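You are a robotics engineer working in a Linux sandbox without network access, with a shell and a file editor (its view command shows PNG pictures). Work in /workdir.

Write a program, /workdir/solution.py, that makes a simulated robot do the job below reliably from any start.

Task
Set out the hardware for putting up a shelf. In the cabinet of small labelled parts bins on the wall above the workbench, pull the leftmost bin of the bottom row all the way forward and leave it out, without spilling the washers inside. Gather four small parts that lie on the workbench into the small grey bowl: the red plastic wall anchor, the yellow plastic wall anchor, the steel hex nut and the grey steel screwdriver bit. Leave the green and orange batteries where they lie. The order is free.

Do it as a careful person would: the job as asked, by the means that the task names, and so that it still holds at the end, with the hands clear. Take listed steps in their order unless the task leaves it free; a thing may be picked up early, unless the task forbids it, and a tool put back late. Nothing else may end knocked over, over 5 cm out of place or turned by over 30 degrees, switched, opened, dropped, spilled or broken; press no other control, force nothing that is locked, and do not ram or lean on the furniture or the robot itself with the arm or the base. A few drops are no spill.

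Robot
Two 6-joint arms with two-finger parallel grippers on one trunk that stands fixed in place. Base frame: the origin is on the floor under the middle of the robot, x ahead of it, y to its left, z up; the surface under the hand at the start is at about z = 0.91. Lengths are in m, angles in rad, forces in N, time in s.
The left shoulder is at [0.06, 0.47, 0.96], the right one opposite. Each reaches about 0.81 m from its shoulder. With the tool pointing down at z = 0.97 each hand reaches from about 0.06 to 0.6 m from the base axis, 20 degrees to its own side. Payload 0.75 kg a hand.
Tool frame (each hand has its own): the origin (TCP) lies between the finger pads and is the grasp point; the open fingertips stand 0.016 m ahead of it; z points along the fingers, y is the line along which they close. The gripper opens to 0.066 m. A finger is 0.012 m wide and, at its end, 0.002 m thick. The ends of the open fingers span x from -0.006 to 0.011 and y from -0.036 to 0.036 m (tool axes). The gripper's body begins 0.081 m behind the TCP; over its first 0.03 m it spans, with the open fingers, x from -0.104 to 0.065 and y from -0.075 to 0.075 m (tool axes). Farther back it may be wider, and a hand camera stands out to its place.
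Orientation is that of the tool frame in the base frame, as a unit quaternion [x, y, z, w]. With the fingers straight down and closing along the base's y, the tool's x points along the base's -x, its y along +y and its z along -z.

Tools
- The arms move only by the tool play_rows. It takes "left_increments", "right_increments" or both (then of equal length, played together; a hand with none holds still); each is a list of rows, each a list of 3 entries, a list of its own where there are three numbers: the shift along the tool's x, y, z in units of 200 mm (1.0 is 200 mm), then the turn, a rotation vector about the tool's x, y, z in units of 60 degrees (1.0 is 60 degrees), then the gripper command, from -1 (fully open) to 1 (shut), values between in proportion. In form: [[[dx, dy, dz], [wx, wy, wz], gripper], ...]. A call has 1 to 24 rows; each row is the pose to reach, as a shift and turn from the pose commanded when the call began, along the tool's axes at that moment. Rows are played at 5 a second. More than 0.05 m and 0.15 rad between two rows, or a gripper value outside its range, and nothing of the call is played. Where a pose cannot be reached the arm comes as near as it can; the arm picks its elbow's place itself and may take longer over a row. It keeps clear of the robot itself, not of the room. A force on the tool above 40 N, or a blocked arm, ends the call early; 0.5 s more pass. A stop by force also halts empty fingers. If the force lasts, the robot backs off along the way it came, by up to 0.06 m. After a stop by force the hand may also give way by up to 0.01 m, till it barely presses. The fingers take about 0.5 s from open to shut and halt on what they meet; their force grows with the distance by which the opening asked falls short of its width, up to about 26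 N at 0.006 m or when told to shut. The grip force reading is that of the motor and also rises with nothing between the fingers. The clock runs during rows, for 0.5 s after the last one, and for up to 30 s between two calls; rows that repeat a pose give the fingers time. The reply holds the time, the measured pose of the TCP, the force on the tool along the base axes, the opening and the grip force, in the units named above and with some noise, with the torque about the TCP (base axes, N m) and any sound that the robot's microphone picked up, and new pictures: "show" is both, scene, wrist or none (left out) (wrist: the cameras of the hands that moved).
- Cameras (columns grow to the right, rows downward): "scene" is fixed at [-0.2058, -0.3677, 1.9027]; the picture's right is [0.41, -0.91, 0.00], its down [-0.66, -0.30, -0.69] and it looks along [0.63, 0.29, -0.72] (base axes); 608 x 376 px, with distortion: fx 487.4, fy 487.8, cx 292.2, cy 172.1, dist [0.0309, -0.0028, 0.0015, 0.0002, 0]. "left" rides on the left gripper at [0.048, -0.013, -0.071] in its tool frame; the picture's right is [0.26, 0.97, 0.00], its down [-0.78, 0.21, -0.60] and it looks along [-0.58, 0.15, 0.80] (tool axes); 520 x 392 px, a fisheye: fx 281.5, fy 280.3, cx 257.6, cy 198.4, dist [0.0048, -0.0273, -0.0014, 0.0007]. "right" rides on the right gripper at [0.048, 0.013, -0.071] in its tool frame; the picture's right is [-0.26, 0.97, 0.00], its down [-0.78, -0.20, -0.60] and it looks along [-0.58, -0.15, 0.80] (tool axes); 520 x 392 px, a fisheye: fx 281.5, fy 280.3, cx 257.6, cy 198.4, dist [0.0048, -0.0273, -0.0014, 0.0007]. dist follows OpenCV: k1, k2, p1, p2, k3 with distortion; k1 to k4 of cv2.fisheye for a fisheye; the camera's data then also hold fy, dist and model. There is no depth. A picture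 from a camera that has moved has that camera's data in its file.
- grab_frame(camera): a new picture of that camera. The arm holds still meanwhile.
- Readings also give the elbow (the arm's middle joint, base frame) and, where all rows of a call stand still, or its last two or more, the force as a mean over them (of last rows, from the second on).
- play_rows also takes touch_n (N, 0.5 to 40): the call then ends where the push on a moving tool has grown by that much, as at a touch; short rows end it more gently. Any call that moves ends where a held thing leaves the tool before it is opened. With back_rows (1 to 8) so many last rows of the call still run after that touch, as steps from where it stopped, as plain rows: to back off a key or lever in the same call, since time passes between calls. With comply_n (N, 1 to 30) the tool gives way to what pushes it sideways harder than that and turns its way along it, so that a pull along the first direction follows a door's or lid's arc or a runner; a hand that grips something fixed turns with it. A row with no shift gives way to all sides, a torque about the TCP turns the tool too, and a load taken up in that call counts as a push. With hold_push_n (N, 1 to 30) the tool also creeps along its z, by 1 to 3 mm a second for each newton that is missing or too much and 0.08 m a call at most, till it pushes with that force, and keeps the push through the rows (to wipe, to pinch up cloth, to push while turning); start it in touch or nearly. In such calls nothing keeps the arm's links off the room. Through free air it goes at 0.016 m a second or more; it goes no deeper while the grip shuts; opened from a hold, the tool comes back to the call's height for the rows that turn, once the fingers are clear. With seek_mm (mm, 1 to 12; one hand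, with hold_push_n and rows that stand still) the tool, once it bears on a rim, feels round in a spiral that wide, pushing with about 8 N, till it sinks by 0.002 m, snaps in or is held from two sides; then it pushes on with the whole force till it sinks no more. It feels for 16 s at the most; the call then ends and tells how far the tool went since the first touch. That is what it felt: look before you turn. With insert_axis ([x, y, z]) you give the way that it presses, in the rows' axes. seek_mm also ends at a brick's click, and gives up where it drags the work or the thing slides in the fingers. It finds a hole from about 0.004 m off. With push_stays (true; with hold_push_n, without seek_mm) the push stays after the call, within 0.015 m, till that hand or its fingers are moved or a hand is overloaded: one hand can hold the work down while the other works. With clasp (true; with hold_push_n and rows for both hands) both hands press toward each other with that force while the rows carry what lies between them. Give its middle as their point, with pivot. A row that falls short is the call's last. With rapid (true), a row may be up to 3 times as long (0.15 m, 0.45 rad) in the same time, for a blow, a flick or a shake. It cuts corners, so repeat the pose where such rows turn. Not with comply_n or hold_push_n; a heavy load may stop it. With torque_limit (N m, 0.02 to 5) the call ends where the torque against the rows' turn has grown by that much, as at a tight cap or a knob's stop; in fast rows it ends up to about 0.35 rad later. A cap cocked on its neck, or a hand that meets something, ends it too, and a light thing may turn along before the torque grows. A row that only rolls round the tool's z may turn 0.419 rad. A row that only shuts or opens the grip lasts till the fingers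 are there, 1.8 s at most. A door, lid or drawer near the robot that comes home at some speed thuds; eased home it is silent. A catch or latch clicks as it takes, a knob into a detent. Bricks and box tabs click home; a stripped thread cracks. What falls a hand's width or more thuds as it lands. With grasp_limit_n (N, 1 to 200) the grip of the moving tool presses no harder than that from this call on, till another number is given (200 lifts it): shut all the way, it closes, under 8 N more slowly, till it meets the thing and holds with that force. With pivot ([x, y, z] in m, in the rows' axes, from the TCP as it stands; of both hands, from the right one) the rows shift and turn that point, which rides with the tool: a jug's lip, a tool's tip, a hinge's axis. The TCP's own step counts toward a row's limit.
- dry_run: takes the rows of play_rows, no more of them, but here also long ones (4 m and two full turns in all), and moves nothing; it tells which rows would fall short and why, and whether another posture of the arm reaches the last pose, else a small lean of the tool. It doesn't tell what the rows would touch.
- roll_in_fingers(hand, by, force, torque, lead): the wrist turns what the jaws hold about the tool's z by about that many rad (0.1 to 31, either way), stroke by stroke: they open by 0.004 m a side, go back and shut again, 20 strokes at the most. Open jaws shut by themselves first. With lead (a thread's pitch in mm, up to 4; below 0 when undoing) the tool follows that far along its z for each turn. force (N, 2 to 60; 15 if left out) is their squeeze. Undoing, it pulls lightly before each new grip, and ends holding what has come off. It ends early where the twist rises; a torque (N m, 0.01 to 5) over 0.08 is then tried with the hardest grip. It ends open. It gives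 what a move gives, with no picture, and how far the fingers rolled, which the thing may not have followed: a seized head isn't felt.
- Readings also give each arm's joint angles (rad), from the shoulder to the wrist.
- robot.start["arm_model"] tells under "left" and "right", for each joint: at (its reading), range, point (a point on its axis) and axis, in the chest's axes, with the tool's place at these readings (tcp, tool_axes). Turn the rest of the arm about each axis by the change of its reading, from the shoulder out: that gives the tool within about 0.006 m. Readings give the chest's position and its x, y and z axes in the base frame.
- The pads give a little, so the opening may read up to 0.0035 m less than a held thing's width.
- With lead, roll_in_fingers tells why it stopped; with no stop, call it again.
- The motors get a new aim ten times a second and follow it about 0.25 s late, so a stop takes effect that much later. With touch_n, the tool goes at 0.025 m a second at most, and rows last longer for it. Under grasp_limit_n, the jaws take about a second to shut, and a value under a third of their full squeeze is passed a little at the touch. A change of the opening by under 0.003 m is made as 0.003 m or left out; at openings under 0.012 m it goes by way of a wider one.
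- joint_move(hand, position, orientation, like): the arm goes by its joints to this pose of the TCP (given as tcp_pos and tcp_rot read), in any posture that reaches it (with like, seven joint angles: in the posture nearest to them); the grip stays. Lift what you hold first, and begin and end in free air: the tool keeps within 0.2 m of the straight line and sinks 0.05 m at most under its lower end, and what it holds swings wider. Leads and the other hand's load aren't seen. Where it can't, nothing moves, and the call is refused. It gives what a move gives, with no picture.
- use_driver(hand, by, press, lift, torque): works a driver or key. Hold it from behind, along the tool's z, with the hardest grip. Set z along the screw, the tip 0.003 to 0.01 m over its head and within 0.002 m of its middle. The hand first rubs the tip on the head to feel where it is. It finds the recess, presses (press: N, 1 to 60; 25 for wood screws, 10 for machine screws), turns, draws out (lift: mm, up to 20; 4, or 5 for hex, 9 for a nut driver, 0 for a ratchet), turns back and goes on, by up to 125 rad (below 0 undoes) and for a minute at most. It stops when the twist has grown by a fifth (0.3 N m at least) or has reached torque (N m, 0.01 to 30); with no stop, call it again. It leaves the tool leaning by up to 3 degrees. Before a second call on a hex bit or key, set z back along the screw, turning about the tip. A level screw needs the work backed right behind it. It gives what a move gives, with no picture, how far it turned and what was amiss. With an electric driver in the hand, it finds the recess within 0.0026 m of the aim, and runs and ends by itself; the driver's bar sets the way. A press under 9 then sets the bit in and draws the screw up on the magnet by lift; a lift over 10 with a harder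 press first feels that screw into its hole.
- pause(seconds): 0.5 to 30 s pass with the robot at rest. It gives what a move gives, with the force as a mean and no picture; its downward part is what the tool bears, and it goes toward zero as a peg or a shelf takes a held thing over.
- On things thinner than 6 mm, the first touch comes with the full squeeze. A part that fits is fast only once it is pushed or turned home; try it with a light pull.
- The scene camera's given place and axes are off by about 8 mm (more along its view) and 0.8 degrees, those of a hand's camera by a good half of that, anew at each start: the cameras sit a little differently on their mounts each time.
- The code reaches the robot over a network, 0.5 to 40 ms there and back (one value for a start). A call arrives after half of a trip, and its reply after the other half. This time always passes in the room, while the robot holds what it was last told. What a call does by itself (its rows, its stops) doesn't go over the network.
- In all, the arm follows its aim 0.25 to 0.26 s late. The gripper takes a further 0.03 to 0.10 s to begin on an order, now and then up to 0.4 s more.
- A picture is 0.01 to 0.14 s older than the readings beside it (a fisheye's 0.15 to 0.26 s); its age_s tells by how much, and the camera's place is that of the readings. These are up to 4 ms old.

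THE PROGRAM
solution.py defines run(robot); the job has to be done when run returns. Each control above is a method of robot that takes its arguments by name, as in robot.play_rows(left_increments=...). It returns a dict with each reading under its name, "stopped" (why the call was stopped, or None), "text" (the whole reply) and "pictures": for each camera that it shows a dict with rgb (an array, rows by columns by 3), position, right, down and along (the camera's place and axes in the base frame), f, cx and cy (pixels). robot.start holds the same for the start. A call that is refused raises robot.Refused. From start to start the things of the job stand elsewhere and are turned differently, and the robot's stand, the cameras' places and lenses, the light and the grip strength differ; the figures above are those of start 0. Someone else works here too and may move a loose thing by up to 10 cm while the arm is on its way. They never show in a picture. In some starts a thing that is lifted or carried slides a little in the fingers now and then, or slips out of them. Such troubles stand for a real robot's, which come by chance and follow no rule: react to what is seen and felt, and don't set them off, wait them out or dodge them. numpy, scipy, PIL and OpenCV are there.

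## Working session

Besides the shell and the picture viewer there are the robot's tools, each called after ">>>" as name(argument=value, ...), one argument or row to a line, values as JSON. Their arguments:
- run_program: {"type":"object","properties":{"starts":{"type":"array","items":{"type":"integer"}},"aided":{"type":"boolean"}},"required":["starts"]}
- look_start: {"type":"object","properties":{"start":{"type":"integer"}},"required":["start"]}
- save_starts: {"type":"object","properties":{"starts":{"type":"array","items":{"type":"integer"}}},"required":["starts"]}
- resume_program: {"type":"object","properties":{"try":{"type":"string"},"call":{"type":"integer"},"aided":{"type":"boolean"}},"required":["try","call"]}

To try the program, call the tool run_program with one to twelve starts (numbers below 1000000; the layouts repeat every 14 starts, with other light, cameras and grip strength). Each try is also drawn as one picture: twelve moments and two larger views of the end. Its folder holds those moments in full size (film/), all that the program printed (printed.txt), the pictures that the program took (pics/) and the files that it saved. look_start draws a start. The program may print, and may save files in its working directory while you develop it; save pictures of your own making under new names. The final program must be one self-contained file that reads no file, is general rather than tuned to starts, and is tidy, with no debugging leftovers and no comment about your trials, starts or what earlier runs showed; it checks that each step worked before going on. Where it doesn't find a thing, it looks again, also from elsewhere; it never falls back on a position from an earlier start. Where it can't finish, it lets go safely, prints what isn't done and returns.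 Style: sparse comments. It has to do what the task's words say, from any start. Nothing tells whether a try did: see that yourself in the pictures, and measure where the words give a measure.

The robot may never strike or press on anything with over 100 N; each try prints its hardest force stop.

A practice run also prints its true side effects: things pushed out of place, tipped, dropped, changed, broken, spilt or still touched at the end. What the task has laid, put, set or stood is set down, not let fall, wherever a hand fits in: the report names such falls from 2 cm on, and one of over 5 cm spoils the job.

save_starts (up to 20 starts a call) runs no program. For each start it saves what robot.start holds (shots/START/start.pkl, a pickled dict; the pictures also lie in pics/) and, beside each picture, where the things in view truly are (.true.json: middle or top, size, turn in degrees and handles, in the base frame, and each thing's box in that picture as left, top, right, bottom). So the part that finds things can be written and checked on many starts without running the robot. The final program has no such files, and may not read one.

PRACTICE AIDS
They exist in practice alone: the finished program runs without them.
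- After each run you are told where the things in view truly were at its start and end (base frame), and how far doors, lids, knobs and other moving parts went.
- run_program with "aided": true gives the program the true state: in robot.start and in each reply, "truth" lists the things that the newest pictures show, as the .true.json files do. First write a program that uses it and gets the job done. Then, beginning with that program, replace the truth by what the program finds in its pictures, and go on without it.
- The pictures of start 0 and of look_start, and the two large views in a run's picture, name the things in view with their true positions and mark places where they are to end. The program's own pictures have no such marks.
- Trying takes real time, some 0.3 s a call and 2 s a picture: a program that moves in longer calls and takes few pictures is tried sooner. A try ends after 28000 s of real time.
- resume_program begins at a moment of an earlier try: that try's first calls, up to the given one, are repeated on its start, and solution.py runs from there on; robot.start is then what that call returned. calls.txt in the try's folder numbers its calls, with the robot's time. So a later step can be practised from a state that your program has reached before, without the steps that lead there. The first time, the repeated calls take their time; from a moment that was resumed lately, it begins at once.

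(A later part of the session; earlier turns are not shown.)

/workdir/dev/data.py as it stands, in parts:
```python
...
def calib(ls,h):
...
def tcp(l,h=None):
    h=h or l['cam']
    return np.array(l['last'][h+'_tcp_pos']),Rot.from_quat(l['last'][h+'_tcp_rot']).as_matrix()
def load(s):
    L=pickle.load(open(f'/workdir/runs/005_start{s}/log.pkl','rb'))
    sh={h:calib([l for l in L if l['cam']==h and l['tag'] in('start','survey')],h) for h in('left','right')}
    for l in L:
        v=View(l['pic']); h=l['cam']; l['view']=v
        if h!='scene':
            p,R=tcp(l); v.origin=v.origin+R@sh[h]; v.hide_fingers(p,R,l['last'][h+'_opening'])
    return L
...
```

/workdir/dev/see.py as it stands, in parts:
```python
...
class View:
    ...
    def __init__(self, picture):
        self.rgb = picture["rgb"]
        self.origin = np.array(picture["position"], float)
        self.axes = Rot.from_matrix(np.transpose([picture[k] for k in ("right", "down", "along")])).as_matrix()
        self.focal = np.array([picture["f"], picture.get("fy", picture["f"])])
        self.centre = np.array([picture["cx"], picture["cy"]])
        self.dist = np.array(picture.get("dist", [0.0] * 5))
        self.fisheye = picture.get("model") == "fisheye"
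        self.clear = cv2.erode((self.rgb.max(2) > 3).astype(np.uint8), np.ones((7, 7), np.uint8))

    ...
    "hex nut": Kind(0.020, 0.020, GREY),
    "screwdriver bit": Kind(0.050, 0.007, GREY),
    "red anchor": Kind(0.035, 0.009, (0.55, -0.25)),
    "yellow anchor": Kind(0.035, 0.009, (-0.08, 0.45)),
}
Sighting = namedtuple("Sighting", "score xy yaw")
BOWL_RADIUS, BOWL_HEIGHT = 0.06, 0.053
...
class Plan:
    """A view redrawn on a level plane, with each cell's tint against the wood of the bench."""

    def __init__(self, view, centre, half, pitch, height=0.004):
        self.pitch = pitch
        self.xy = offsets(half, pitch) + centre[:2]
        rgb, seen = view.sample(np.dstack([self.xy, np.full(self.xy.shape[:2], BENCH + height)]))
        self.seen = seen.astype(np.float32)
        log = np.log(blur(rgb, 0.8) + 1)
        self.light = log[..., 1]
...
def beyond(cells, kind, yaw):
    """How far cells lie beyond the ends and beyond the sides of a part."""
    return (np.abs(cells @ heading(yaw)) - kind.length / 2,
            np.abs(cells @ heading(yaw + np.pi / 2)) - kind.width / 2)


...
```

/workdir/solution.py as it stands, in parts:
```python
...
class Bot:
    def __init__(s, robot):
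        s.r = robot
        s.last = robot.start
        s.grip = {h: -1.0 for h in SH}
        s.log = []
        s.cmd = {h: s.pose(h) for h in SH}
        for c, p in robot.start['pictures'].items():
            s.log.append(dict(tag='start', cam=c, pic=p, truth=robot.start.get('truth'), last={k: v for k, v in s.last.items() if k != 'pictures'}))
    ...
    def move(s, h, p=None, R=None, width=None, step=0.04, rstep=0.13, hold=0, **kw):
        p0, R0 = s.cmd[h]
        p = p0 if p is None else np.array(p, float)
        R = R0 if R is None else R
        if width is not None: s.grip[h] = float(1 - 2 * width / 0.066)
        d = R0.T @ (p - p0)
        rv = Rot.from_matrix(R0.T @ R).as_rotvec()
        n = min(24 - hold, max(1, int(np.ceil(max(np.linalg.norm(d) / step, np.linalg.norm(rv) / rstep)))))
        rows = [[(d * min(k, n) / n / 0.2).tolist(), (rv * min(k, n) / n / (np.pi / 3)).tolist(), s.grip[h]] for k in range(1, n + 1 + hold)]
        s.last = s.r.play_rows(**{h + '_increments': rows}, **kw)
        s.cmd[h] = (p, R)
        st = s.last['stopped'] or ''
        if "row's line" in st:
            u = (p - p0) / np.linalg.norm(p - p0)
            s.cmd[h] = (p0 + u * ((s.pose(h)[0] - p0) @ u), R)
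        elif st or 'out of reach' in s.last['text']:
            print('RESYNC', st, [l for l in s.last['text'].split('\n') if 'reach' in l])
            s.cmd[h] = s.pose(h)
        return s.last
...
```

View /workdir/v/a.png

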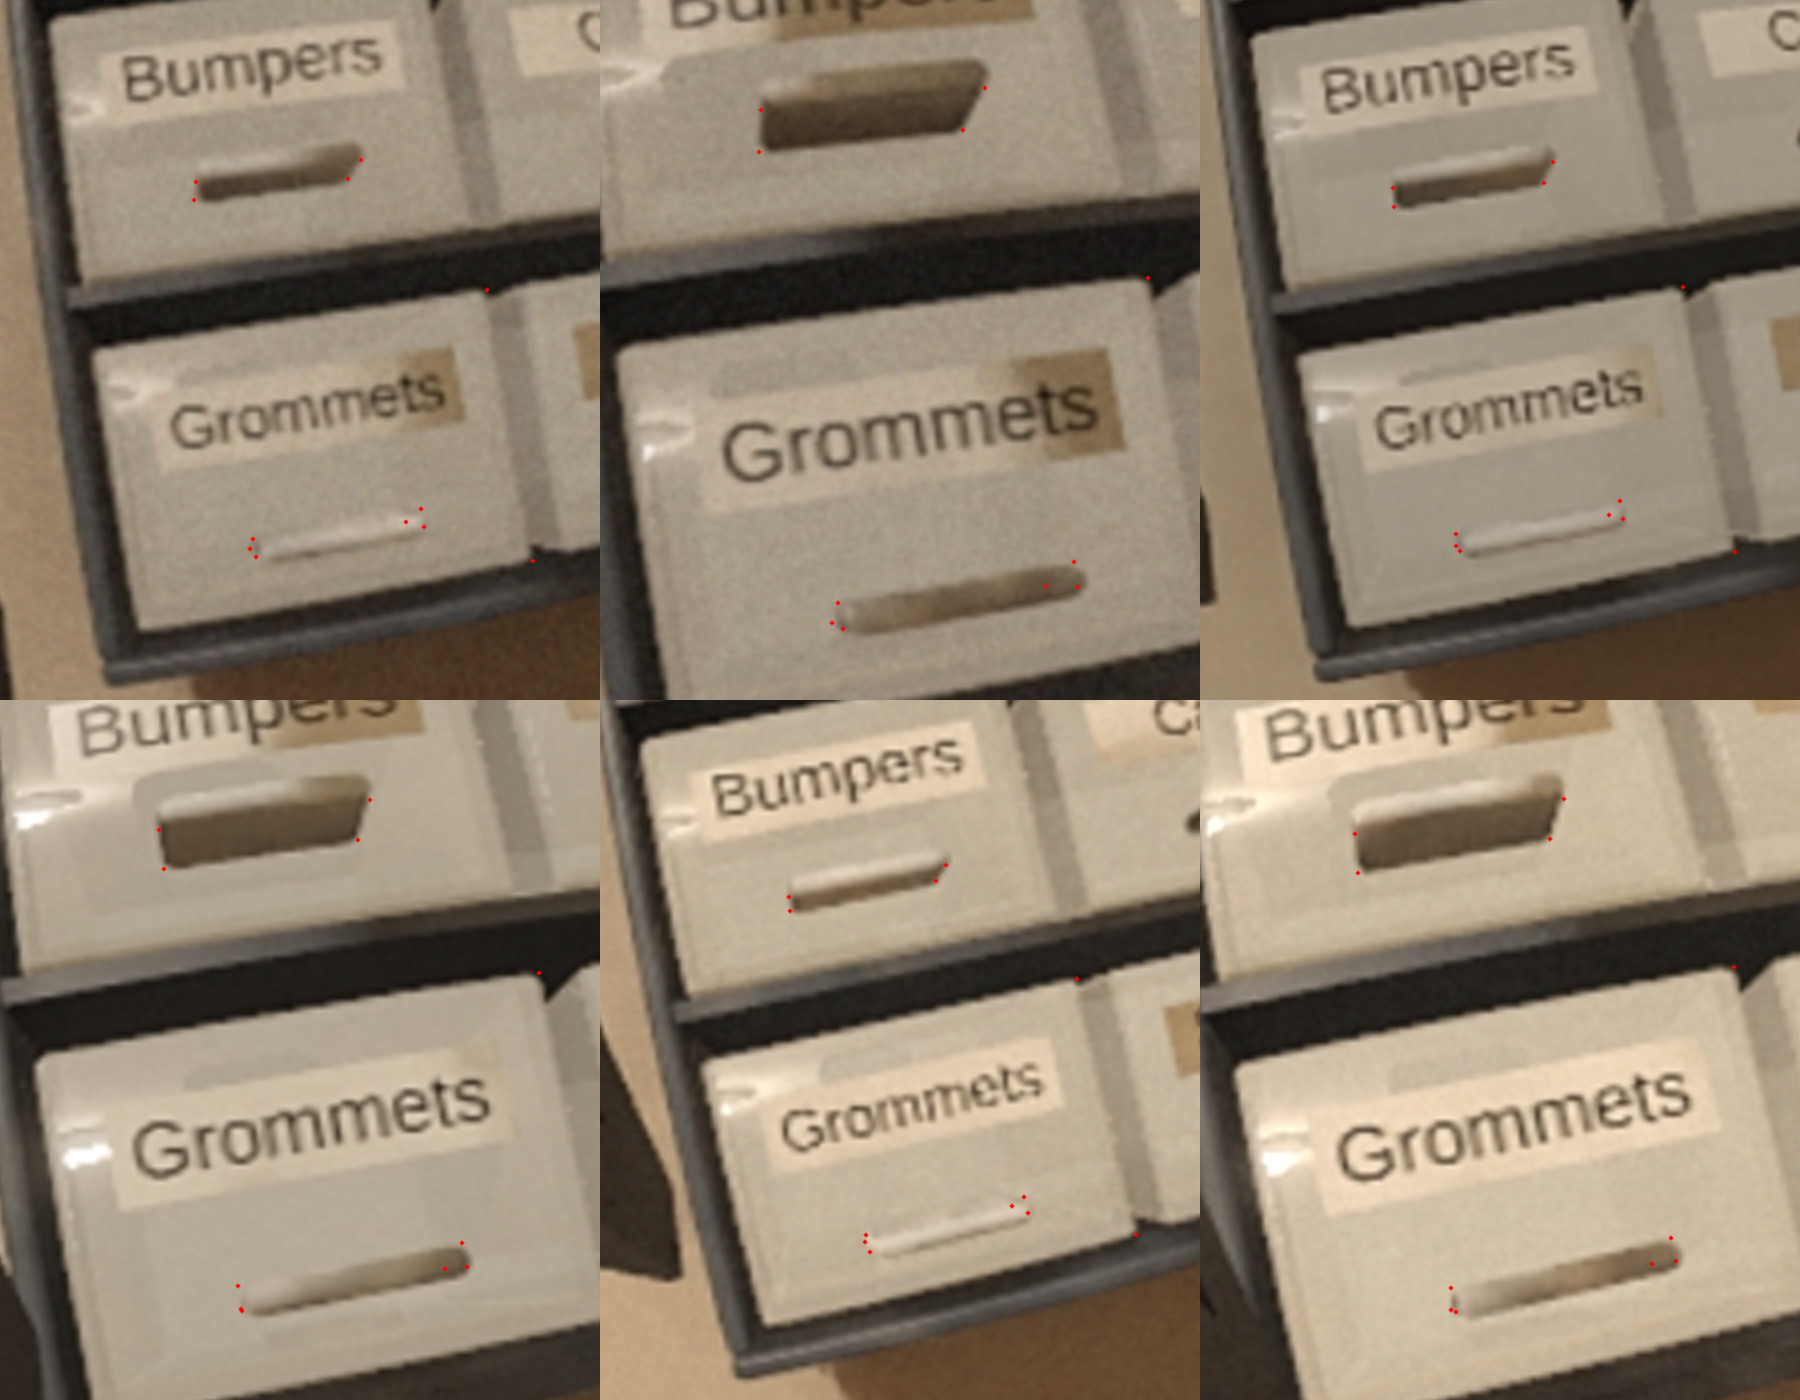

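```bash
cd /workdir && cat > dev/main.py <<'E'
"""Gather four small parts into the grey bowl and pull out the lower left bin of the wall cabinet."""
from collections import namedtuple

import cv2
import numpy as np
from scipy.optimize import least_squares
from scipy.spatial.transform import Rotation as Rot

Kind = namedtuple("Kind", "length width tint held beside")
Sighting = namedtuple("Sighting", "score xy yaw")

BENCH = 0.91
HOVER, CARRY = 1.06, 1.025
UP = np.array([0.0, 0.0, 1.0])

# Tints are log(R/G) and log(G/B), less those of the wood.
GREY = (-0.14, -0.24)
PARTS = {
    "hex nut": Kind(0.020, 0.020, GREY, (0.0155, 0.024), -0.008),
    "screwdriver bit": Kind(0.050, 0.007, GREY, (0.003, 0.010), 0.009),
    "red anchor": Kind(0.035, 0.009, (0.55, -0.25), (0.003, 0.012), -0.007),
    "yellow anchor": Kind(0.035, 0.009, (-0.08, 0.45), (0.003, 0.012), 0.007),
}
BOWL_RADIUS, BOWL_HEIGHT, BOWL_FLOOR = 0.06, 0.053, 0.007

# The cabinet, from the lower left corner of its bins' fronts.
BIN_WIDTH, BIN_HEIGHT, COLUMN_PITCH, ROW_PITCH, ROWS, COLUMNS = 0.072, 0.0505, 0.078, 0.0625, 3, 5
TAB_ROOT = np.array([0.0, -BIN_WIDTH / 2, 0.0125])
BIN_TRAVEL = 0.09

OPEN, TOOL_LENGTH, WRIST_REACH = 0.066, 0.2, 0.585
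# A finger in tool axes: x, y outward from its pad, z.
FINGERTIP = np.array([0.004, 0.0, 0.016])
TIP_NEAR, TIP_FAR = (0.0087, 0.0, 0.016), (-0.0007, -0.0005, 0.016)
KNEE, SPINE = (0.0186, 0.0238, -0.0353), (-0.029, 0.0079, -0.05)
FINGER = [TIP_NEAR, TIP_FAR, KNEE, SPINE, (0.0185, 0.006, -0.037), (0.025, 0.027, -0.042),
          (0.025, 0.027, -0.058), (0.019, 0.006, -0.07), (-0.04, 0.009, -0.07), (-0.04, 0.027, -0.07)]


class StepFailed(Exception):
    pass


def wrap(angle, period=2 * np.pi):
    return (angle + period / 2) % period - period / 2


def heading(yaw):
    return np.array([np.cos(yaw), np.sin(yaw)])


def pointing_down(yaw, lean=(0, 0)):
    """Tool axes with the hand camera's back to yaw and the fingers swung towards lean (rad)."""
    swing = Rot.from_rotvec([lean[1], -lean[0], 0]) * Rot.from_rotvec(yaw * UP)
    return swing.as_matrix() @ np.diag([-1.0, 1.0, -1.0])


def finger_points(points, side, opening):
    return np.array(points) * [1, side, 1] + [0, side * opening / 2, 0]


def along_edges(edges, count=12):
    edges, t = np.array(edges, float), np.linspace(0.08, 0.92, count)[:, None, None]
    points = (edges[:, 0] * (1 - t) + edges[:, 1] * t).reshape(-1, 3)
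    return points, np.tile(edges[:, 1] - edges[:, 0], (count, 1))


def ramp(x, low, high):
    return np.clip((x - low) / (high - low), 0, 1).astype(np.float32)


def blur(image, sigma):
    return cv2.GaussianBlur(image, (0, 0), sigma)


def offsets(half, pitch):
    n = round(half / pitch)
    return np.stack(np.mgrid[-n:n + 1, -n:n + 1], -1) * pitch


def mean_over(image, region):
    return cv2.filter2D(image, -1, np.float32(region / region.sum()), borderType=cv2.BORDER_CONSTANT)


class View:
    """A hand camera's picture, with the tool's pose and the pixels that show the room."""

    def __init__(self, picture, position, rotation, opening):
        self.rgb = picture["rgb"].astype(np.float32)
        self.light = blur(np.log(self.rgb[..., 0] + 10), 0.7)
        self.origin = np.array(picture["position"], float)
        self.axes = Rot.from_matrix(np.transpose([picture[k] for k in ("right", "down", "along")])).as_matrix()
        self.focal = np.array([picture["f"], picture["fy"]])
        self.centre = np.array([picture["cx"], picture["cy"]])
        self.dist = np.r_[picture["dist"][::-1], 1]
        self.position, self.rotation, self.opening = position, rotation, opening
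        self.clear = cv2.erode(np.uint8(self.rgb.max(2) > 3), np.ones((7, 7), np.uint8))

    def project(self, points):
        q = (points - self.origin) @ self.axes
        r = np.hypot(q[..., 0], q[..., 1]) + 1e-12
        angle = np.arctan2(r, q[..., 2])
        radius = np.where(angle < 1.25, angle * np.polyval(self.dist, angle ** 2), 5.0)
        return q[..., :2] * (radius / r)[..., None] * self.focal + self.centre

    def sample(self, points):
        uv = np.float32(self.project(points))
        return cv2.remap(self.rgb, uv, None, cv2.INTER_LINEAR), cv2.remap(self.clear, uv, None, cv2.INTER_NEAREST) > 0

    def normals(self, points, directions):
        normal = (self.project(points + 0.01 * directions) - self.project(points)) @ [[0, -1], [1, 0]]
        return normal / (np.linalg.norm(normal, axis=1, keepdims=True) + 1e-12)

    def from_tool(self, points):
        return points @ self.rotation.T + self.position

    def mount(self, shift):
        """Move the camera to its true place on the hand and mask the fingers."""
        self.origin += self.rotation @ shift
        for side in (-1, 1):
            corners = self.from_tool(finger_points(FINGER, side, self.opening))
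            uv = self.project(np.linspace(corners[:, None], corners[None], 8).reshape(-1, 3))
            hull = cv2.convexHull(np.int32(uv[np.abs(uv - self.centre).max(1) < 400]))
            cv2.fillPoly(self.clear, [hull], 0)
            cv2.polylines(self.clear, [hull], True, 0, 7)
        return self


def fit_edges(view, light, edges, place, start, reaches):
    """Parameters of place() that lay the edges on the picture, bright side to their left.

    Also gives the share of each edge that matches and that is in view."""
    points, directions = along_edges(edges)
    x = np.array(start, float)
    for reach in reaches:
        placed = place(x, points)
        uv, normal = view.project(placed), view.normals(placed, place(x, points + directions) - placed)
        steps = np.arange(-reach - 1, reach + 1.1, 0.5)
        probes = np.float32(uv[:, None] + steps[:, None] * normal[:, None])
        profile = cv2.remap(light, probes, None, cv2.INTER_LINEAR)
        clear = cv2.remap(view.clear, probes, None, cv2.INTER_NEAREST).all(1)
        rise = profile[:, 4:] - profile[:, :-4]
        good = clear & (rise.max(1) > 0.15)
        weight = np.maximum(rise - 0.7 * rise.max(1, keepdims=True), 0) + 1e-9
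        found = uv + normal * (weight @ steps[2:-2] / weight.sum(1))[:, None]

        def misses(x):
            return np.r_[good * np.sum((view.project(place(x, points)) - found) * normal, 1), 20 * (x - start)]

        x = least_squares(misses, x, loss="cauchy", x_scale=0.001).x
    hit = good & (np.abs(misses(x)[:len(points)]) < 1.2)
    return x, hit.reshape(-1, len(edges)).mean(0), clear.reshape(-1, len(edges)).mean(0)


def camera_shift(views):
    """Where the camera sits against its given place, from the outline of the open fingers."""
    view, light = views[0], np.max([v.light for v in views], axis=0)
    edges = [finger_points(edge[::side], side, view.opening) for side in (-1, 1)
             for edge in ((KNEE, TIP_NEAR), (TIP_NEAR, TIP_FAR), (TIP_FAR, SPINE))]

    def place(shift, points):
        return view.from_tool(points - shift)

    points, directions = along_edges(edges)
    normal = view.normals(place(0, points), directions @ view.rotation.T)
    shifts = np.mgrid[-7:8, -7:8, -7:8].reshape(3, -1).T * 0.0018
    uv, soft = view.project(place(shifts[:, None], points)), blur(light, 3)
    outer, inner = (cv2.remap(soft, np.float32(uv + k * normal), None, cv2.INTER_LINEAR,
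                              borderMode=cv2.BORDER_REPLICATE) for k in (4, -4))
    start = shifts[(outer - inner).mean(1).argmax()]
    return fit_edges(view, light, edges, place, start, (6, 4, 2))[0]


class Plan:
    """A view redrawn on a level plane, with each cell's tint against the wood of the bench."""

    def __init__(self, view, centre, half, pitch, height=0.004):
        self.pitch = pitch
        self.xy = offsets(half, pitch) + centre[:2]
        rgb, seen = view.sample(np.dstack([self.xy, np.full(self.xy.shape[:2], BENCH + height)]))
        self.seen = np.float32(seen)
        log = np.log(blur(rgb, 0.8) + 1)
        self.light = log[..., 1]
        # Bright pixels are paler than the surface they show.
        tint = log[..., :2] - log[..., 1:] + 0.31 * np.maximum(log[..., :1] - np.log(105), 0)
        wood = np.array([0.41, 0.62])
        for spread in (0.2, 0.1):
            like = seen & (np.linalg.norm(tint - wood, axis=2) < spread)
            if like.any():
                wood = np.median(tint[like], axis=0)
        self.tint = np.float32(tint - wood)
        self.strength = np.linalg.norm(self.tint, axis=2) + 1e-6
        self.taken = ramp(self.strength, 0.1, 0.24) * self.seen
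        self.free = self.seen - self.taken + 0.4 * (1 - self.seen)

    def likeness(self, tint):
        along = self.tint @ tint / np.linalg.norm(tint)
        return ramp(along / np.linalg.norm(tint), 0.25, 0.9) * ramp(along / self.strength, 0.7, 0.9) * self.seen

    def distance(self, xy):
        return np.linalg.norm(self.xy - xy, axis=2)

    def peaks(self, score, least, apart):
        score, found = score.copy(), []
        while score.max() > least:
            found.append(np.unravel_index(score.argmax(), score.shape))
            score[self.distance(self.xy[found[-1]]) < apart] = 0
        return found


def beyond(cells, kind, yaw):
    """How far cells lie beyond the ends and beyond the sides of a part."""
    return (np.abs(cells @ heading(yaw)) - kind.length / 2,
            np.abs(cells @ heading(yaw + np.pi / 2)) - kind.width / 2)


def find_parts(plan, name, least):
    """Places where the part's colour fills its outline with bare wood around, best first."""
    kind = PARTS[name]
    colour = plan.likeness(kind.tint)
    if colour.sum() * plan.pitch ** 2 < 0.3 * kind.length * kind.width:
        return []
    colour += 0.4 * (1 - plan.seen)
    cells = offsets(kind.length / 2 + 0.01, plan.pitch)
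    yaws = np.arange(18) * np.pi / 18
    if kind.length == kind.width:
        r = np.linalg.norm(cells, axis=2)
        outlines = [((r > 0.006) & (r < 0.009), (r > 0.014) & (r < 0.019))]
    else:
        outlines = [((a < -0.002) & (b < -0.001),
                     (a < 0) * (b > 0.002) * (b < 0.006) + 2.5 * (a > 0.005) * (a < 0.01) * (b < 0))
                    for a, b in (beyond(cells, kind, yaw) for yaw in yaws)]
    scores = [mean_over(colour, body) - 1.6 * (1 - mean_over(plan.free, around)) for body, around in outlines]
    best, turn = np.max(scores, 0), np.argmax(scores, 0)
    return [Sighting(best[at], *refine(plan, kind, plan.xy[at], yaws[turn[at]]))
            for at in plan.peaks(best, least, 0.025)]


def refine(plan, kind, xy, yaw):
    """A part's centre, and the direction of its length or of a pair of its flats."""
    hexagon = kind.length == kind.width
    near = (plan.distance(xy) < kind.length) & (plan.seen > 0)
    cells, depth = plan.xy[near], (plan.tint @ kind.tint)[near]
    for _ in range(4):
        r = np.linalg.norm(cells - xy, axis=1)
        a, b = beyond(cells - xy, kind, yaw)
        inside = r < 0.0135 if hexagon else (a < 0.005) & (b < 0.0025)
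        if not inside.any():
            break
        weight = ramp(depth / np.percentile(depth[inside], 80), 0.4, 0.7) * inside + 1e-9
        if hexagon:
            weight[r < 0.007] = 1
        xy = np.average(cells, 0, weight)
        order = 6 if hexagon else 2
        yaw = np.angle(np.sum(weight * ((cells - xy) @ [1, 1j]) ** order)) / order
    return xy, yaw


def find_bowl(view, centre, half):
    """Pale grey discs of the bowl's width at the height of its rim, best first."""
    plan = Plan(view, centre, half, 0.0015, BOWL_HEIGHT)
    r = np.linalg.norm(offsets(BOWL_RADIUS + 0.008, plan.pitch), axis=2) - BOWL_RADIUS
    grey = plan.likeness(GREY) * ramp(plan.light, 3.6, 4.1)

    def share(region):
        return mean_over(grey, region) / np.maximum(mean_over(plan.seen, region), 0.4)

    score = np.minimum(share(r < -0.015), share((r > -0.006) & (r < 0))) - share((r > 0.001) & (r < 0.007))
    return [Sighting(score[at], plan.xy[at], 0) for at in plan.peaks(score, 0.5, 0.1)]


def find_cabinet(view):
    """The rough pose of the cabinet on the wall ahead, by the dark rails between its rows of bins."""
    pitch, top = 0.003, ROWS * ROW_PITCH
    right, up = np.mgrid[-30:131, -4:65] * pitch
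    bins = (up > 0) & (up < top) & (up % ROW_PITCH < BIN_HEIGHT)
    rails = (up > -0.006) & (up < top) & ~bins
    inside, beside = (right > 0) & (right < COLUMNS * COLUMN_PITCH), right < -0.03
    regions = ((rails & inside, 1), (bins & inside, -1), (rails & beside, -0.4), (bins & beside, 0.4),
               (bins & (right < 0) & (right > -0.007), 0.25), (bins & (right > 0) & (right < 0.01), -0.25))
    kernel = np.float32(sum(weight * region / region.sum() for region, weight in regions))
    wall = offsets(0.45, pitch)[:, 60:-60] @ [[0, -1, 0], [0, 0, 1]]
    best, pose = 0.15, None
    for depth in np.arange(0.16, 0.41, 0.02):
        for roll in np.radians([-5, -2.5, 0, 2.5, 5]):
            points = view.position + [depth, 0, 0] + wall @ Rot.from_rotvec([roll, 0, 0]).as_matrix().T
            rgb, seen = view.sample(points)
            light = np.log(rgb[..., 0] + 5) * seen
            dark = ramp(cv2.morphologyEx(light, cv2.MORPH_BLACKHAT, np.ones((9, 9), np.uint8)), 0.3, 0.9) * seen
            score = cv2.filter2D(dark, -1, kernel, anchor=(4, 30), borderType=cv2.BORDER_CONSTANT)
            at = np.unravel_index(score.argmax(), score.shape)
            if score[at] > best:
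                best, pose = score[at], np.r_[points[at], roll, 0, 0]
    return pose


def posed(pose, points):
    return Rot.from_rotvec(pose[3:]).apply(points) + pose[:3]


def bin_edges(column, row):
    """Left, top and bottom edge of a bin's front."""
    left, low = -column * COLUMN_PITCH, row * ROW_PITCH
    right, high = left - BIN_WIDTH, low + BIN_HEIGHT
    return [((0, left, high), (0, left, low)), ((0, right, high), (0, left, high)), ((0, left, low), (0, right, low))]


def fit_cabinet(view, pose):
    sides = 2 * [bin_edges(0, row)[0] for row in range(ROWS)]
    levels = [edge for column in range(4) for row in range(ROWS) for edge in bin_edges(column, row)[1:]]
    pose, hit, clear = fit_edges(view, view.light, sides + levels, posed, pose, (12, 8, 5, 3, 2))
    if hit.sum() < 0.7 * clear.sum() or hit[:len(sides)].sum() < 1.2:
        raise StepFailed("the bins could not be made out")
    return pose


class Arm:
    def __init__(self, robot, side):
        self.robot, self.side = robot, side
        self.sign = 1 if side == "left" else -1
        self.shoulder = np.array([0.06, 0.47 * self.sign, 0.96])
        self.read(robot.start)
        self.home = self.aim, self.aim_rotation = self.position, self.rotation
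        self.width = OPEN
        self.camera_shift = None

    def read(self, reply):
        self.position = np.array(reply[self.side + "_tcp_pos"])
        self.rotation = Rot.from_quat(reply[self.side + "_tcp_rot"]).as_matrix()
        self.opening = reply[self.side + "_opening"]

    def azimuth(self, point):
        return np.arctan2(point[1] - self.shoulder[1], point[0] - self.shoulder[0])

    def reaches(self, point, rotation):
        return np.linalg.norm(point - TOOL_LENGTH * rotation[:, 2] - self.shoulder) < WRIST_REACH

    def lean(self, point):
        """The least outward lean of the tool that reaches the point."""
        azimuth = self.azimuth(point)
        for lean in np.radians(np.arange(0, 60)):
            if self.reaches(point, pointing_down(azimuth, lean * heading(azimuth))):
                break
        return lean

    def facing(self, point, yaw=None):
        azimuth = self.azimuth(point)
        return pointing_down(azimuth if yaw is None else yaw, self.lean(point) * heading(azimuth))

    def move(self, aim=None, rotation=None, width=None, step=0.04, hold=0):
        """Send the command along a straight line; False if the arm was stopped or fell short."""
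        aim = self.aim if aim is None else np.array(aim, float)
        rotation = self.aim_rotation if rotation is None else rotation
        self.width = self.width if width is None else min(width, OPEN)
        shift = (aim - self.aim) @ self.aim_rotation
        turn = Rot.from_matrix(self.aim_rotation.T @ rotation).as_rotvec()
        count = int(np.clip(np.ceil(max(np.linalg.norm(shift) / step, np.linalg.norm(turn) / 0.13)), 1, 24 - hold))
        shares = np.minimum(np.arange(1, count + hold + 1) / count, 1)
        rows = [[(shift * s / 0.2).tolist(), (turn * s * 3 / np.pi).tolist(), float(1 - 2 * self.width / OPEN)]
                for s in shares]
        reply = self.robot.play_rows(**{self.side + "_increments": rows})
        self.read(reply)
        arrived = not reply["stopped"] and "out of reach" not in reply["text"]
        self.aim, self.aim_rotation = (aim, rotation) if arrived else (self.position, self.rotation)
        return arrived

    def go(self, *args, **kwargs):
        if not self.move(*args, **kwargs):
            raise StepFailed("the arm was stopped on its way")

    def steer(self, target, step=0.008):
        """Bring the measured position straight to the target, making up for the joints' friction."""
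        start = self.position
        count = int(np.linalg.norm(target - start) / step) + 1
        for k in range(1, count + 4):
            miss = start + (target - start) * min(k / count, 1) - self.position
            if k > count and np.linalg.norm(miss) < 0.0012:
                break
            self.go(self.aim + miss)
            if np.linalg.norm(self.aim - self.position) > 0.035:
                raise StepFailed("something is in the hand's way")

    def lower(self, target, step=0.0015):
        """Sink towards the target till the tool bears on something."""
        pressed = 0.0
        while self.position[2] > target[2] and pressed < 0.0016:
            height = self.position[2]
            self.go(self.aim + np.r_[0.5 * (target - self.position)[:2], -step])
            pressed = max(0.0, pressed + 0.7 * step - (height - self.position[2]))

    def rise(self, height):
        """Go straight up, leaning as the reach requires."""
        for _ in range(4):
            if self.position[2] > height - 0.025:
                return
            aim = np.r_[self.aim[:2], height]
            yaw = np.arctan2(-self.aim_rotation[1, 0], -self.aim_rotation[0, 0])
            self.move(aim, None if self.reaches(aim, self.aim_rotation) else self.facing(aim, yaw), step=0.015)

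    def park(self):
        self.rise(HOVER)
        self.move(*self.home) or self.move(*self.home)

    def grip(self, width):
        self.move(width=width, hold=2)

    def picture(self):
        picture = self.robot.grab_frame(camera=self.side)["pictures"][self.side]
        return View(picture, self.position, self.rotation, self.opening)

    def look(self):
        return self.picture().mount(self.camera_shift)

    def look_from(self, stations):
        views = []
        for x, y, yaw in stations:
            point = np.array([x, y * self.sign, 1.14])
            self.move(point, self.facing(point, -yaw * self.sign), OPEN, hold=1)
            views.append(self.picture())
        self.park()
        if self.camera_shift is None:
            self.camera_shift = camera_shift(views)
        return [view.mount(self.camera_shift) for view in views]


class Gathering:
    STATIONS = (((0.30, 0.45, 0), (0.29, 0.29, 0), (0.29, 0.13, 0.4)),
                ((0.38, 0.42, 0.2), (0.38, 0.26, 0.3), (0.36, 0.08, 0.7), (0.25, 0.04, 0.2), (0.24, 0.36, -0.2)))
    BOWL_LEAN, PICK_LEAN = np.radians(25), np.radians(40)

    def __init__(self, arms):
        self.arms = arms
        self.bowl = None
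        self.placed = set()

    def run(self):
        """Fetch what lies on the bench till a fresh look finds nothing left; gives what is missing."""
        stations, empty_looks = self.STATIONS[0], 0
        for _ in range(8):
            found = self.survey(stations)
            if not found and len(self.placed) == len(PARTS):
                break
            if found and self.bowl is not None:
                for name, places in found.items():
                    self.placed.discard(name)
                    self.fetch(name, places)
            else:
                empty_looks += 1
                if empty_looks > 2:
                    break
            stations = self.STATIONS[empty_looks % 2]
        return [name for name in PARTS if name not in self.placed]

    def survey(self, stations):
        views = [view for arm in self.arms for view in arm.look_from(stations)]
        bowls = [bowl for view in views for bowl in find_bowl(view, view.position + [0.1, 0, 0], 0.27)
                 if self.within_reach(bowl.xy)]
        self.bowl = max(bowls, key=lambda bowl: bowl.score).xy if bowls else None
        plans = [Plan(view, view.position + [0.12, 0, 0], 0.24, 0.00125) for view in views]
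        found = {}
        for name in PARTS:
            seen = [part for plan in plans for part in self.on_bench(plan, name, 0.75 if name in self.placed else 0.6)]
            for part in sorted(seen, key=lambda part: -part.score):
                if all(np.linalg.norm(part.xy - xy) > 0.05 for xy in found.get(name, [])):
                    found.setdefault(name, []).append(part.xy)
        return found

    def within_reach(self, xy):
        return min(arm.lean(np.r_[xy, BENCH + 0.07]) for arm in self.arms) < self.PICK_LEAN

    def on_bench(self, plan, name, least):
        return [part for part in find_parts(plan, name, least) if self.within_reach(part.xy)
                and (self.bowl is None or np.linalg.norm(part.xy - self.bowl) > 0.045)]

    def fetch(self, name, places):
        xy = places.pop(0)
        for _ in range(5):
            arm, direct = self.choose_arm(xy)
            for other in self.arms:
                if other is not arm and np.linalg.norm(other.position - other.home[0]) > 0.05:
                    other.park()
            try:
                spot = None if direct else self.handover_spot(arm)
                part, plan = self.hover(arm, name, xy)
                if part is None:
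                    if not places:
                        return
                    xy = places.pop(0)
                    continue
                xy = part.xy
                if self.choose_arm(xy) != (arm, direct) and np.linalg.norm(xy - plan.xy.mean((0, 1))) > 0.02:
                    continue
                self.pick(arm, name, part, plan)
                if direct and self.put_in_bowl(arm, name):
                    self.placed.add(name)
                    return
                xy = self.set_down(arm, spot)
            except StepFailed as trouble:
                print(f"{name}: {trouble}")
                xy = self.recover(arm, xy)

    def bowl_lean(self, arm):
        return arm.lean(np.r_[self.bowl, BENCH + 0.045])

    def choose_arm(self, xy):
        """The arm to pick with, and whether it also reaches into the bowl."""
        leans = {arm: arm.lean(np.r_[xy, BENCH + 0.07]) for arm in self.arms}
        by_reach = sorted(self.arms, key=lambda arm: np.linalg.norm(xy - arm.shoulder[:2]))
        for arm in by_reach:
            if self.serves_bowl(arm) and leans[arm] <= max(np.radians(14), leans[by_reach[0]]):
                return arm, True
        return by_reach[0], False

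    def serves_bowl(self, arm):
        return self.bowl_lean(arm) <= max(self.BOWL_LEAN, min(map(self.bowl_lean, self.arms)))

    def hover(self, arm, name, xy):
        point = np.r_[xy, HOVER]
        arm.rise(CARRY)
        arm.go(point, arm.facing(point), OPEN, hold=1)
        view = arm.look()
        self.follow_bowl(view, 0.7)
        plan = Plan(view, xy, 0.17, 0.001)
        parts = self.on_bench(plan, name, 0.55)
        return (parts[0] if parts else None), plan

    def follow_bowl(self, view, least):
        bowls = find_bowl(view, self.bowl, 0.18)
        if bowls and bowls[0].score > least:
            self.bowl = bowls[0].xy
            return True
        return False

    def grasp_rotation(self, arm, kind, part, plan, gap):
        """The most upright grasp in reach that keeps the fingers off the bowl and other things."""
        period = np.pi / 3 if kind.length == kind.width else np.pi
        azimuth = arm.azimuth(part.xy)
        yaws = azimuth + wrap(part.yaw - azimuth + period * np.arange(round(np.pi / period)), np.pi)
        outline = [(TIP_NEAR, KNEE), (TIP_FAR, SPINE), (TIP_FAR, FINGER[-1]), (TIP_NEAR, FINGER[6])]
        fingers = np.vstack([finger_points(along_edges(outline)[0], side, gap) for side in (-1, 1)]) - FINGERTIP
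        a, b = beyond(plan.xy - part.xy, kind, part.yaw)
        clutter = blur(plan.taken * ((a > 0.003) | (b > 0.003)), 2)

        def cost(yaw, lean):
            rotation = pointing_down(yaw, lean)
            if not arm.reaches(np.r_[part.xy, BENCH + 0.05] - rotation @ FINGERTIP, rotation):
                return np.inf
            points = fingers @ rotation.T + np.r_[part.xy, 0]
            low = points[points[:, 2] < BOWL_HEIGHT + 0.005]
            in_bowl = max(0, BOWL_RADIUS + 0.006 - np.linalg.norm(low[:, :2] - self.bowl, axis=1).min())
            cells = np.clip(np.int32((low[:, :2] - plan.xy[0, 0]) / plan.pitch), 0, len(clutter) - 1)
            in_clutter = np.average(clutter[cells[:, 0], cells[:, 1]], weights=1 + 2 * (low[:, 2] < 0.018))
            return (6 * np.linalg.norm(lean) + 6 * abs(rotation[2, 1]) + 0.3 * abs(yaw - azimuth)
                    + 800 * in_bowl + 8 * in_clutter)

        options = [(yaw, lean) for yaw in yaws for lean in offsets(0.7, 0.05).reshape(-1, 2)]
        return pointing_down(*min(options, key=lambda option: cost(*option)))

    def pick(self, arm, name, part, plan):
        kind = PARTS[name]
        gap = kind.width + 0.016
        rotation = self.grasp_rotation(arm, kind, part, plan, gap)
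        tips = np.vstack([finger_points([TIP_NEAR, TIP_FAR], side, gap) for side in (-1, 1)])
        contact = BENCH - (tips @ rotation[2]).min()

        def above(xy, height):
            return np.r_[xy - (rotation @ (FINGERTIP - 0.004 * UP))[:2], contact + height]

        def sight(least):
            parts = find_parts(Plan(arm.look(), part.xy, 0.055, 0.0006), name, least)
            if not parts or np.linalg.norm(parts[0].xy - part.xy) > 0.02:
                raise StepFailed("not under the hand")
            turn = wrap(parts[0].yaw - part.yaw, np.pi / 3 if kind.length == kind.width else np.pi)
            if abs(turn) > 0.35:
                raise StepFailed("it has been turned")
            return parts[0]

        start = above(part.xy, 0.085)
        yaw = np.arctan2(-rotation[1, 0], -rotation[0, 0])
        arm.go(start, rotation if arm.reaches(start, rotation) else arm.facing(start, yaw), gap)
        arm.go(above(part.xy, 0.05), rotation, step=0.012, hold=1)
        part = sight(0.35)
        arm.steer(above(part.xy, 0.022))
        part = sight(0.3)
        for _ in range(3):
            arm.steer(above(part.xy, 0.008), step=0.005)
            arm.lower(above(part.xy, -0.008))
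            part = sight(0.2)
            off = np.abs((above(part.xy, 0) - arm.position) * [1, 1, 0] @ rotation)
            if off[0] < max(0.0035, kind.length / 6) and off[1] < 0.0055 and arm.position[2] < contact + 0.007:
                break
            arm.go(arm.aim + 0.04 * UP, step=0.01)
        arm.grip(0)
        if not kind.held[0] < arm.opening < kind.held[1]:
            arm.grip(gap)
            raise StepFailed("the grasp missed")
        arm.rise(CARRY)
        self.check_held(arm)

    @staticmethod
    def check_held(arm):
        if arm.opening < 0.002:
            raise StepFailed("it slipped from the fingers")

    def put_in_bowl(self, arm, name):
        """False, with the part still held, if the bowl has gone beyond this arm's reach."""
        kind = PARTS[name]
        for _ in range(5):
            if not self.serves_bowl(arm):
                return False
            expected, azimuth = self.bowl, arm.azimuth(self.bowl)
            rotation = pointing_down(azimuth, self.bowl_lean(arm) * heading(azimuth))
            depth = BENCH + BOWL_FLOOR + 0.006 + 0.003 * len(self.placed)
            offset = depth * UP - rotation @ (FINGERTIP - [0, kind.beside, 0])

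            def inside(back):
                return np.r_[self.bowl, 0] + offset - back * rotation[:, 2] / -rotation[2, 2]

            arm.go(inside(CARRY - offset[2]), rotation, step=0.025, hold=1)
            self.check_held(arm)
            if not self.follow_bowl(arm.look(), 0.55):
                self.seek_bowl(arm)
                continue
            if np.linalg.norm(self.bowl - expected) > 0.025:
                continue
            expected = self.bowl
            arm.steer(inside(0.05), step=0.012)
            self.follow_bowl(arm.look(), 0.55)
            if np.linalg.norm(self.bowl - expected) > 0.015:
                arm.rise(CARRY)
                continue
            arm.steer(inside(0.018), step=0.01)
            arm.lower(inside(0), step=0.002)
            self.check_held(arm)
            arm.grip(arm.opening + 0.012)
            arm.move(arm.aim + inside(0.1) - inside(0), step=0.015)
            return True
        raise StepFailed("the bowl was not found")

    def seek_bowl(self, arm):
        for sideways in (0, -0.1, 0.1):
            point = np.array([0.3, arm.sign * max(0.1, arm.sign * self.bowl[1] + sideways + 0.1), 1.12])
            arm.go(point, arm.facing(point), hold=1)
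            if self.follow_bowl(arm.look(), 0.55):
                return

    def handover_spot(self, arm):
        """A bare place on the bench that both arms reach."""
        point = np.array([0.33, 0.02 * arm.sign, HOVER + 0.03])
        arm.rise(CARRY)
        arm.go(point, arm.facing(point, -0.3 * arm.sign), hold=1)
        plan = Plan(arm.look(), np.array([0.34, 0.0]), 0.16, 0.002)
        bare = np.uint8(blur(plan.free, 1) > 0.6) * (plan.distance(self.bowl) > BOWL_RADIUS + 0.02)
        room = np.minimum(cv2.distanceTransform(np.pad(bare, 1), cv2.DIST_L2, 5)[1:-1, 1:-1] * plan.pitch, 0.045)
        stretch = np.max([plan.distance(each.shoulder[:2]) for each in self.arms], axis=0)
        score = room - np.maximum(stretch - 0.56, 0) - 0.01 * stretch
        return plan.xy[np.unravel_index(score.argmax(), score.shape)]

    def set_down(self, arm, spot):
        spot = self.handover_spot(arm) if spot is None else spot
        rotation = arm.facing(np.r_[spot, BENCH + 0.06], -0.5 * arm.sign)
        place = np.r_[spot, BENCH] - rotation @ FINGERTIP
        start = np.r_[place[:2], CARRY]
        arm.go(start, arm.facing(start, -0.5 * arm.sign), step=0.025)
        arm.go(place + 0.04 * UP, rotation, step=0.012)
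        arm.steer(place + 0.012 * UP)
        arm.lower(place - 0.005 * UP)
        arm.grip(arm.opening + 0.014)
        arm.rise(CARRY)
        return spot

    def recover(self, arm, xy):
        """Free the hand after a failed step; gives the place to look for the part."""
        held = arm.width == 0
        arm.rise(CARRY)
        if held and arm.opening > 0.002:
            return self.set_down(arm, None)
        return arm.position[:2] if held else xy


class BinPull:
    TOOL = pointing_down(0, (np.radians(68), 0))

    def __init__(self, arms):
        self.arms = arms
        self.out = 0.0

    def run(self):
        for arm in self.arms:
            for y in (0.47, 0.58, 0.33, 0.18):
                try:
                    pose = self.look_for_cabinet(arm, y * arm.sign)
                    if pose is not None:
                        self.pull(arm, pose)
                except StepFailed as trouble:
                    print(f"bin: {trouble}")
                    self.let_go(arm)
                if self.out > BIN_TRAVEL - 0.006:
                    arm.park()
                    return True
            arm.park()
        return False

    def look_for_cabinet(self, arm, y):
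        tool = pointing_down(0, (np.radians(60), 0))
        for _ in range(3):
            arm.go([0.5, y, 1.19], tool, OPEN, hold=1)
            pose = find_cabinet(arm.look())
            if pose is None or abs(pose[1] - 0.015 - y) < 0.02:
                return pose
            y = pose[1] - 0.015
            if not arm.reaches(np.array([0.5, y, 1.19]), tool):
                return None
        return pose

    def to_tab(self, arm, pose, back, left=0.0):
        """Where the tool's reading must be for the fingertips to lie so far before the tab's root."""
        tips = arm.position + self.TOOL @ FINGERTIP
        now = Rot.from_rotvec(pose[3:]).inv().apply(tips - pose[:3])
        return arm.position + TAB_ROOT + [-back - self.out, left, 0] - now

    def pull(self, arm, pose):
        arm.go(self.to_tab(arm, pose, 0.11 - self.out, 0.012), self.TOOL, step=0.03, hold=1)
        pose = fit_cabinet(arm.look(), pose)
        arm.steer(self.to_tab(arm, pose, 0.045, 0.006), step=0.012)
        pose = fit_cabinet(arm.look(), pose)
        arm.move(width=0.05)
        arm.steer(self.to_tab(arm, pose, 0.004), step=0.007)
        arm.grip(0)
        if not 0.02 < arm.opening < 0.033:
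            raise StepFailed("the tab is not between the fingers")
        self.out += self.draw(arm)
        self.let_go(arm)
        arm.look()

    def draw(self, arm):
        """Pull along the runners till the bin stops; gives the way that it came."""
        start, back = arm.position, np.array([-1.0, 0.0, 0.0])
        # The shoulder needs a lead before it starts to lift.
        lead = Rot.from_rotvec(0.03 * np.r_[heading(arm.azimuth(start) - np.pi / 2), 0]).as_matrix()
        arm.move(arm.shoulder + lead @ (arm.aim - arm.shoulder), lead @ arm.aim_rotation, step=0.006)
        strain = 0.0
        for _ in range(50):
            way = (arm.position - start) @ back
            step = 0.008 if 0.01 < way < BIN_TRAVEL - self.out - 0.018 else 0.002
            arrived = arm.move(arm.aim + step * back + 0.5 * (start - arm.position) * [0, 1, 1], step=0.004)
            if arm.opening < 0.02:
                break
            gain = (arm.position - start) @ back - way
            strain = max(0.0, strain + 0.6 * step - gain) if arrived else 0.0
            if strain > (0.002 if way > BIN_TRAVEL - self.out - 0.008 else 0.008):
                break
        way = (arm.position - start) @ back
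        arm.move(arm.aim - 0.002 * back)
        return way

    def let_go(self, arm):
        arm.grip(0.05)
        arm.move(arm.aim + [-0.03, 0, 0.003], step=0.008)
        arm.move([0.5, arm.aim[1], 1.19], pointing_down(0, (np.radians(60), 0)), OPEN, step=0.02, hold=1)


def run(robot):
    arms = [Arm(robot, side) for side in ("right", "left")]
    missing = Gathering(arms).run()
    pulled = BinPull(arms).run()
    for name in missing:
        print(f"Not done: the {name} is not known to be in the bowl.")
    if not pulled:
        print("Not done: the bin is not pulled all the way out.")
    if pulled and not missing:
        print("Done: the four parts are in the bowl and the bin is out.")
E
cat > dev/debug.py <<'E'


import pickle as _pk, sys as _sys, time as _tm, traceback as _tb
np.set_printoptions(precision=4, suppress=True, linewidth=200)
_F = open('log.txt', 'w'); _P = []; _N = [0]
def _log(*a): print(*a, file=_F, flush=True)
def _who():
    f = _sys._getframe(2); n = []
    while f and len(n) < 3:
        if f.f_code.co_name not in ('go', '_w', '<listcomp>', 'look'): n.append(f.f_code.co_name)
        f = f.f_back
    return '<'.join(n[:2])
_move, _picture, _run = Arm.move, Arm.picture, run
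class _R:
    def __init__(s, r): s.r = r; s.start = r.start; s.Refused = r.Refused; s.last = r.start
    def play_rows(s, **k): _N[0] += 1; s.last = s.r.play_rows(**k); return s.last
    def grab_frame(s, **k): _N[0] += 1; s.pic = s.r.grab_frame(**k); return s.pic
def _m(s, *a, **k):
    ok = _move(s, *a, **k); L = s.robot.last
    _log(_N[0], s.side[0], _who(), 't%.0f' % L['time_s'], (s.position * 1000).round(1), 'e', ((s.position - s.aim) * 1000).round(1), 'F', np.round(L[s.side + '_contact_force']).astype(int), 'op', s.opening,
         '' if ok else 'STOP ' + str(L['stopped'])[:150] + str([l for l in L['text'].split('\n') if 'reach' in l])[:200], *[l[:100] for l in L['text'].split('\n') if 'sound' in l or 'microph' in l])
    return ok
def _p(s):
    v = _picture(s)
    _P.append(dict(tag=_who(), cam=s.side, pic=s.robot.pic['pictures'][s.side], truth=s.robot.pic.get('truth'), pose=(s.position, s.rotation, s.opening), shift=s.camera_shift))
    _log(_N[0], 'PIC', len(_P) - 1, _who()); return v
Arm.move, Arm.picture = _m, _p
def _spy(name, show):
    f = globals()[name]
    def _w(*a, **k):
        r = f(*a, **k); t = show(r, *a)
        if t: _log('   ', name, t)
        return r
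    globals()[name] = _w
_spy('find_parts', lambda r, p, n, l: r and n + ' ' + '; '.join('%.2f %s %.0f' % (s.score, (s.xy * 1000).round(1), np.degrees(s.yaw)) for s in r))
_spy('find_bowl', lambda r, *a: r and '; '.join('%.2f %s' % (s.score, (s.xy * 1000).round(1)) for s in r))
_spy('camera_shift', lambda r, *a: str((r * 1000).round(1)))
_spy('find_cabinet', lambda r, *a: str(r))
_spy('fit_edges', lambda r, *a: '%s hit %.1f of %.1f' % (r[0], r[1].sum(), r[2].sum()))
_print = print
def print(*a, **k):
    _print(*a, **k)
    if 'file' not in k: _log('PRINT', *a)
def run(robot):
    try:
        _run(_R(robot))
    finally:
        _pk.dump(_P, open('log.pkl', 'wb'))
E
cat > build.sh <<'E'
#!/bin/sh
if [ "$1" = clean ]; then cp dev/main.py solution.py; else cat dev/main.py dev/debug.py $1 > solution.py; fi
python3 -m pyflakes dev/main.py 2>/dev/null; python3 -m py_compile solution.py
E
chmod +x build.sh; ./build.sh
cat > t13.py <<'E'
import sys,time,pickle; sys.path.insert(0,'dev')
from main import *
import data
np.set_printoptions(precision=4, suppress=True, linewidth=200)
def mk(l):
    h=l['cam']; return View(l['pic'],*data.tcp(l),l['last'][h+'_opening'])
for s in (1,3,6,9,13,17):
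    L=pickle.load(open(f'runs/005_start{s}/log.pkl','rb'))
    for h in('right','left'):
        ls=[l for l in L if l['cam']==h and l['tag'] in('start','survey')]
        t0=time.time(); x=camera_shift([mk(l) for l in ls]); dt=time.time()-t0
        print(s,h,(x*1000).round(1),(data.calib(ls,h)*1000).round(1),[(camera_shift([mk(l)])*1000).round(1).tolist() for l in ls],round(dt,2))
        if h=='right':
            l=[l for l in L if l['tag']=='cab far'][0]; t0=time.time(); print('   ',find_cabinet(mk(l).mount(x)),round(time.time()-t0,1))
E
python3 t13.py
```

```text
1 right [-6.7 -5.4 34. ] [-6.4  2.9 -1.1] [[6.1, 6.8, 11.8], [-3.9, 1.0, 28.7], [10.6, -10.7, -2.5]] 0.24
    [ 0.7997 -0.4508  1.1139  0.0436  0.      0.    ] 1.1
1 left [-4.8  9.5 52.8] [-3.1 -1.   5.8] [[-5.3, 13.8, -11.9], [-11.3, -13.7, 1.8], [12.1, 12.9, -10.9]] 0.18
3 right [ 1.1 -5.3 46.4] [5.8 1.4 2.8] [[1.6, 14.3, 11.8], [-9.7, 12.4, 5.6], [-11.6, -0.9, -8.0]] 0.26
    [ 0.8027 -0.3944  1.1186 -0.0436  0.      0.    ] 1.1
3 left [-12.5 -11.5   2.7] [-1.4  4.1  1.6] [[-6.2, -7.1, -12.3], [-10.0, -15.0, 0.7], [7.1, -7.7, 12.5]] 0.16
6 right [-8.9 13.2  8. ] [ 4.   1.2 -0.4] [[-9.3, 11.3, 8.5], [-10.2, -12.2, 9.8], [-11.2, 1.6, -16.2]] 0.18
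    [ 0.7813 -0.525   1.129   0.0436  0.      0.    ] 1.1
6 left [11.2 -3.3 13.5] [-4.7 -0.1  5.4] [[-8.0, 13.2, -9.8], [-11.4, 15.2, 13.3], [8.2, -3.5, 19.0]] 0.16
9 right [ 4.8 -7.1 14. ] [ 1.3  6.6 -6.5] [[4.3, -8.6, 11.1], [7.7, -7.4, 8.7], [3.9, -10.0, 10.7]] 0.16
    [ 0.7802 -0.4503  1.1154  0.      0.      0.    ] 1.2
9 left [-13.4 -10.9   6.1] [-2.1  3.3  2.4] [[-13.6, -13.7, -1.8], [-14.0, -12.7, 4.4], [-13.8, -11.3, 8.5]] 0.16
13 right [ 2.6  2.4 36.5] [ 2.5  1.2 -4.7] [[-9.7, 11.4, 5.6], [-13.1, 0.7, 10.5], [-11.4, 9.1, 11.5]] 0.22
    [ 0.8002 -0.5377  1.0998  0.0436  0.      0.    ] 1.0
13 left [-10.7  11.  -12. ] [-1.8  1.9  6. ] [[-3.1, 10.3, -10.2], [-4.2, 10.5, -7.4], [-10.1, -9.4, 34.6]] 0.11
17 right [12.6  3.6  3.6] [-4.9  1.2  1.1] [[-1.5, -7.6, 24.3], [-4.8, -20.9, 11.3], [-5.8, -22.1, -25.2]] 0.19
    [ 0.7575 -0.3828  1.125  -0.0436  0.      0.    ] 1.2
17 left [-12.4 -10.8   0.1] [0.6 4.  0.7] [[-6.5, -6.3, -13.3], [-9.4, -13.1, 0.3], [7.5, -5.9, 15.1]] 0.17
```

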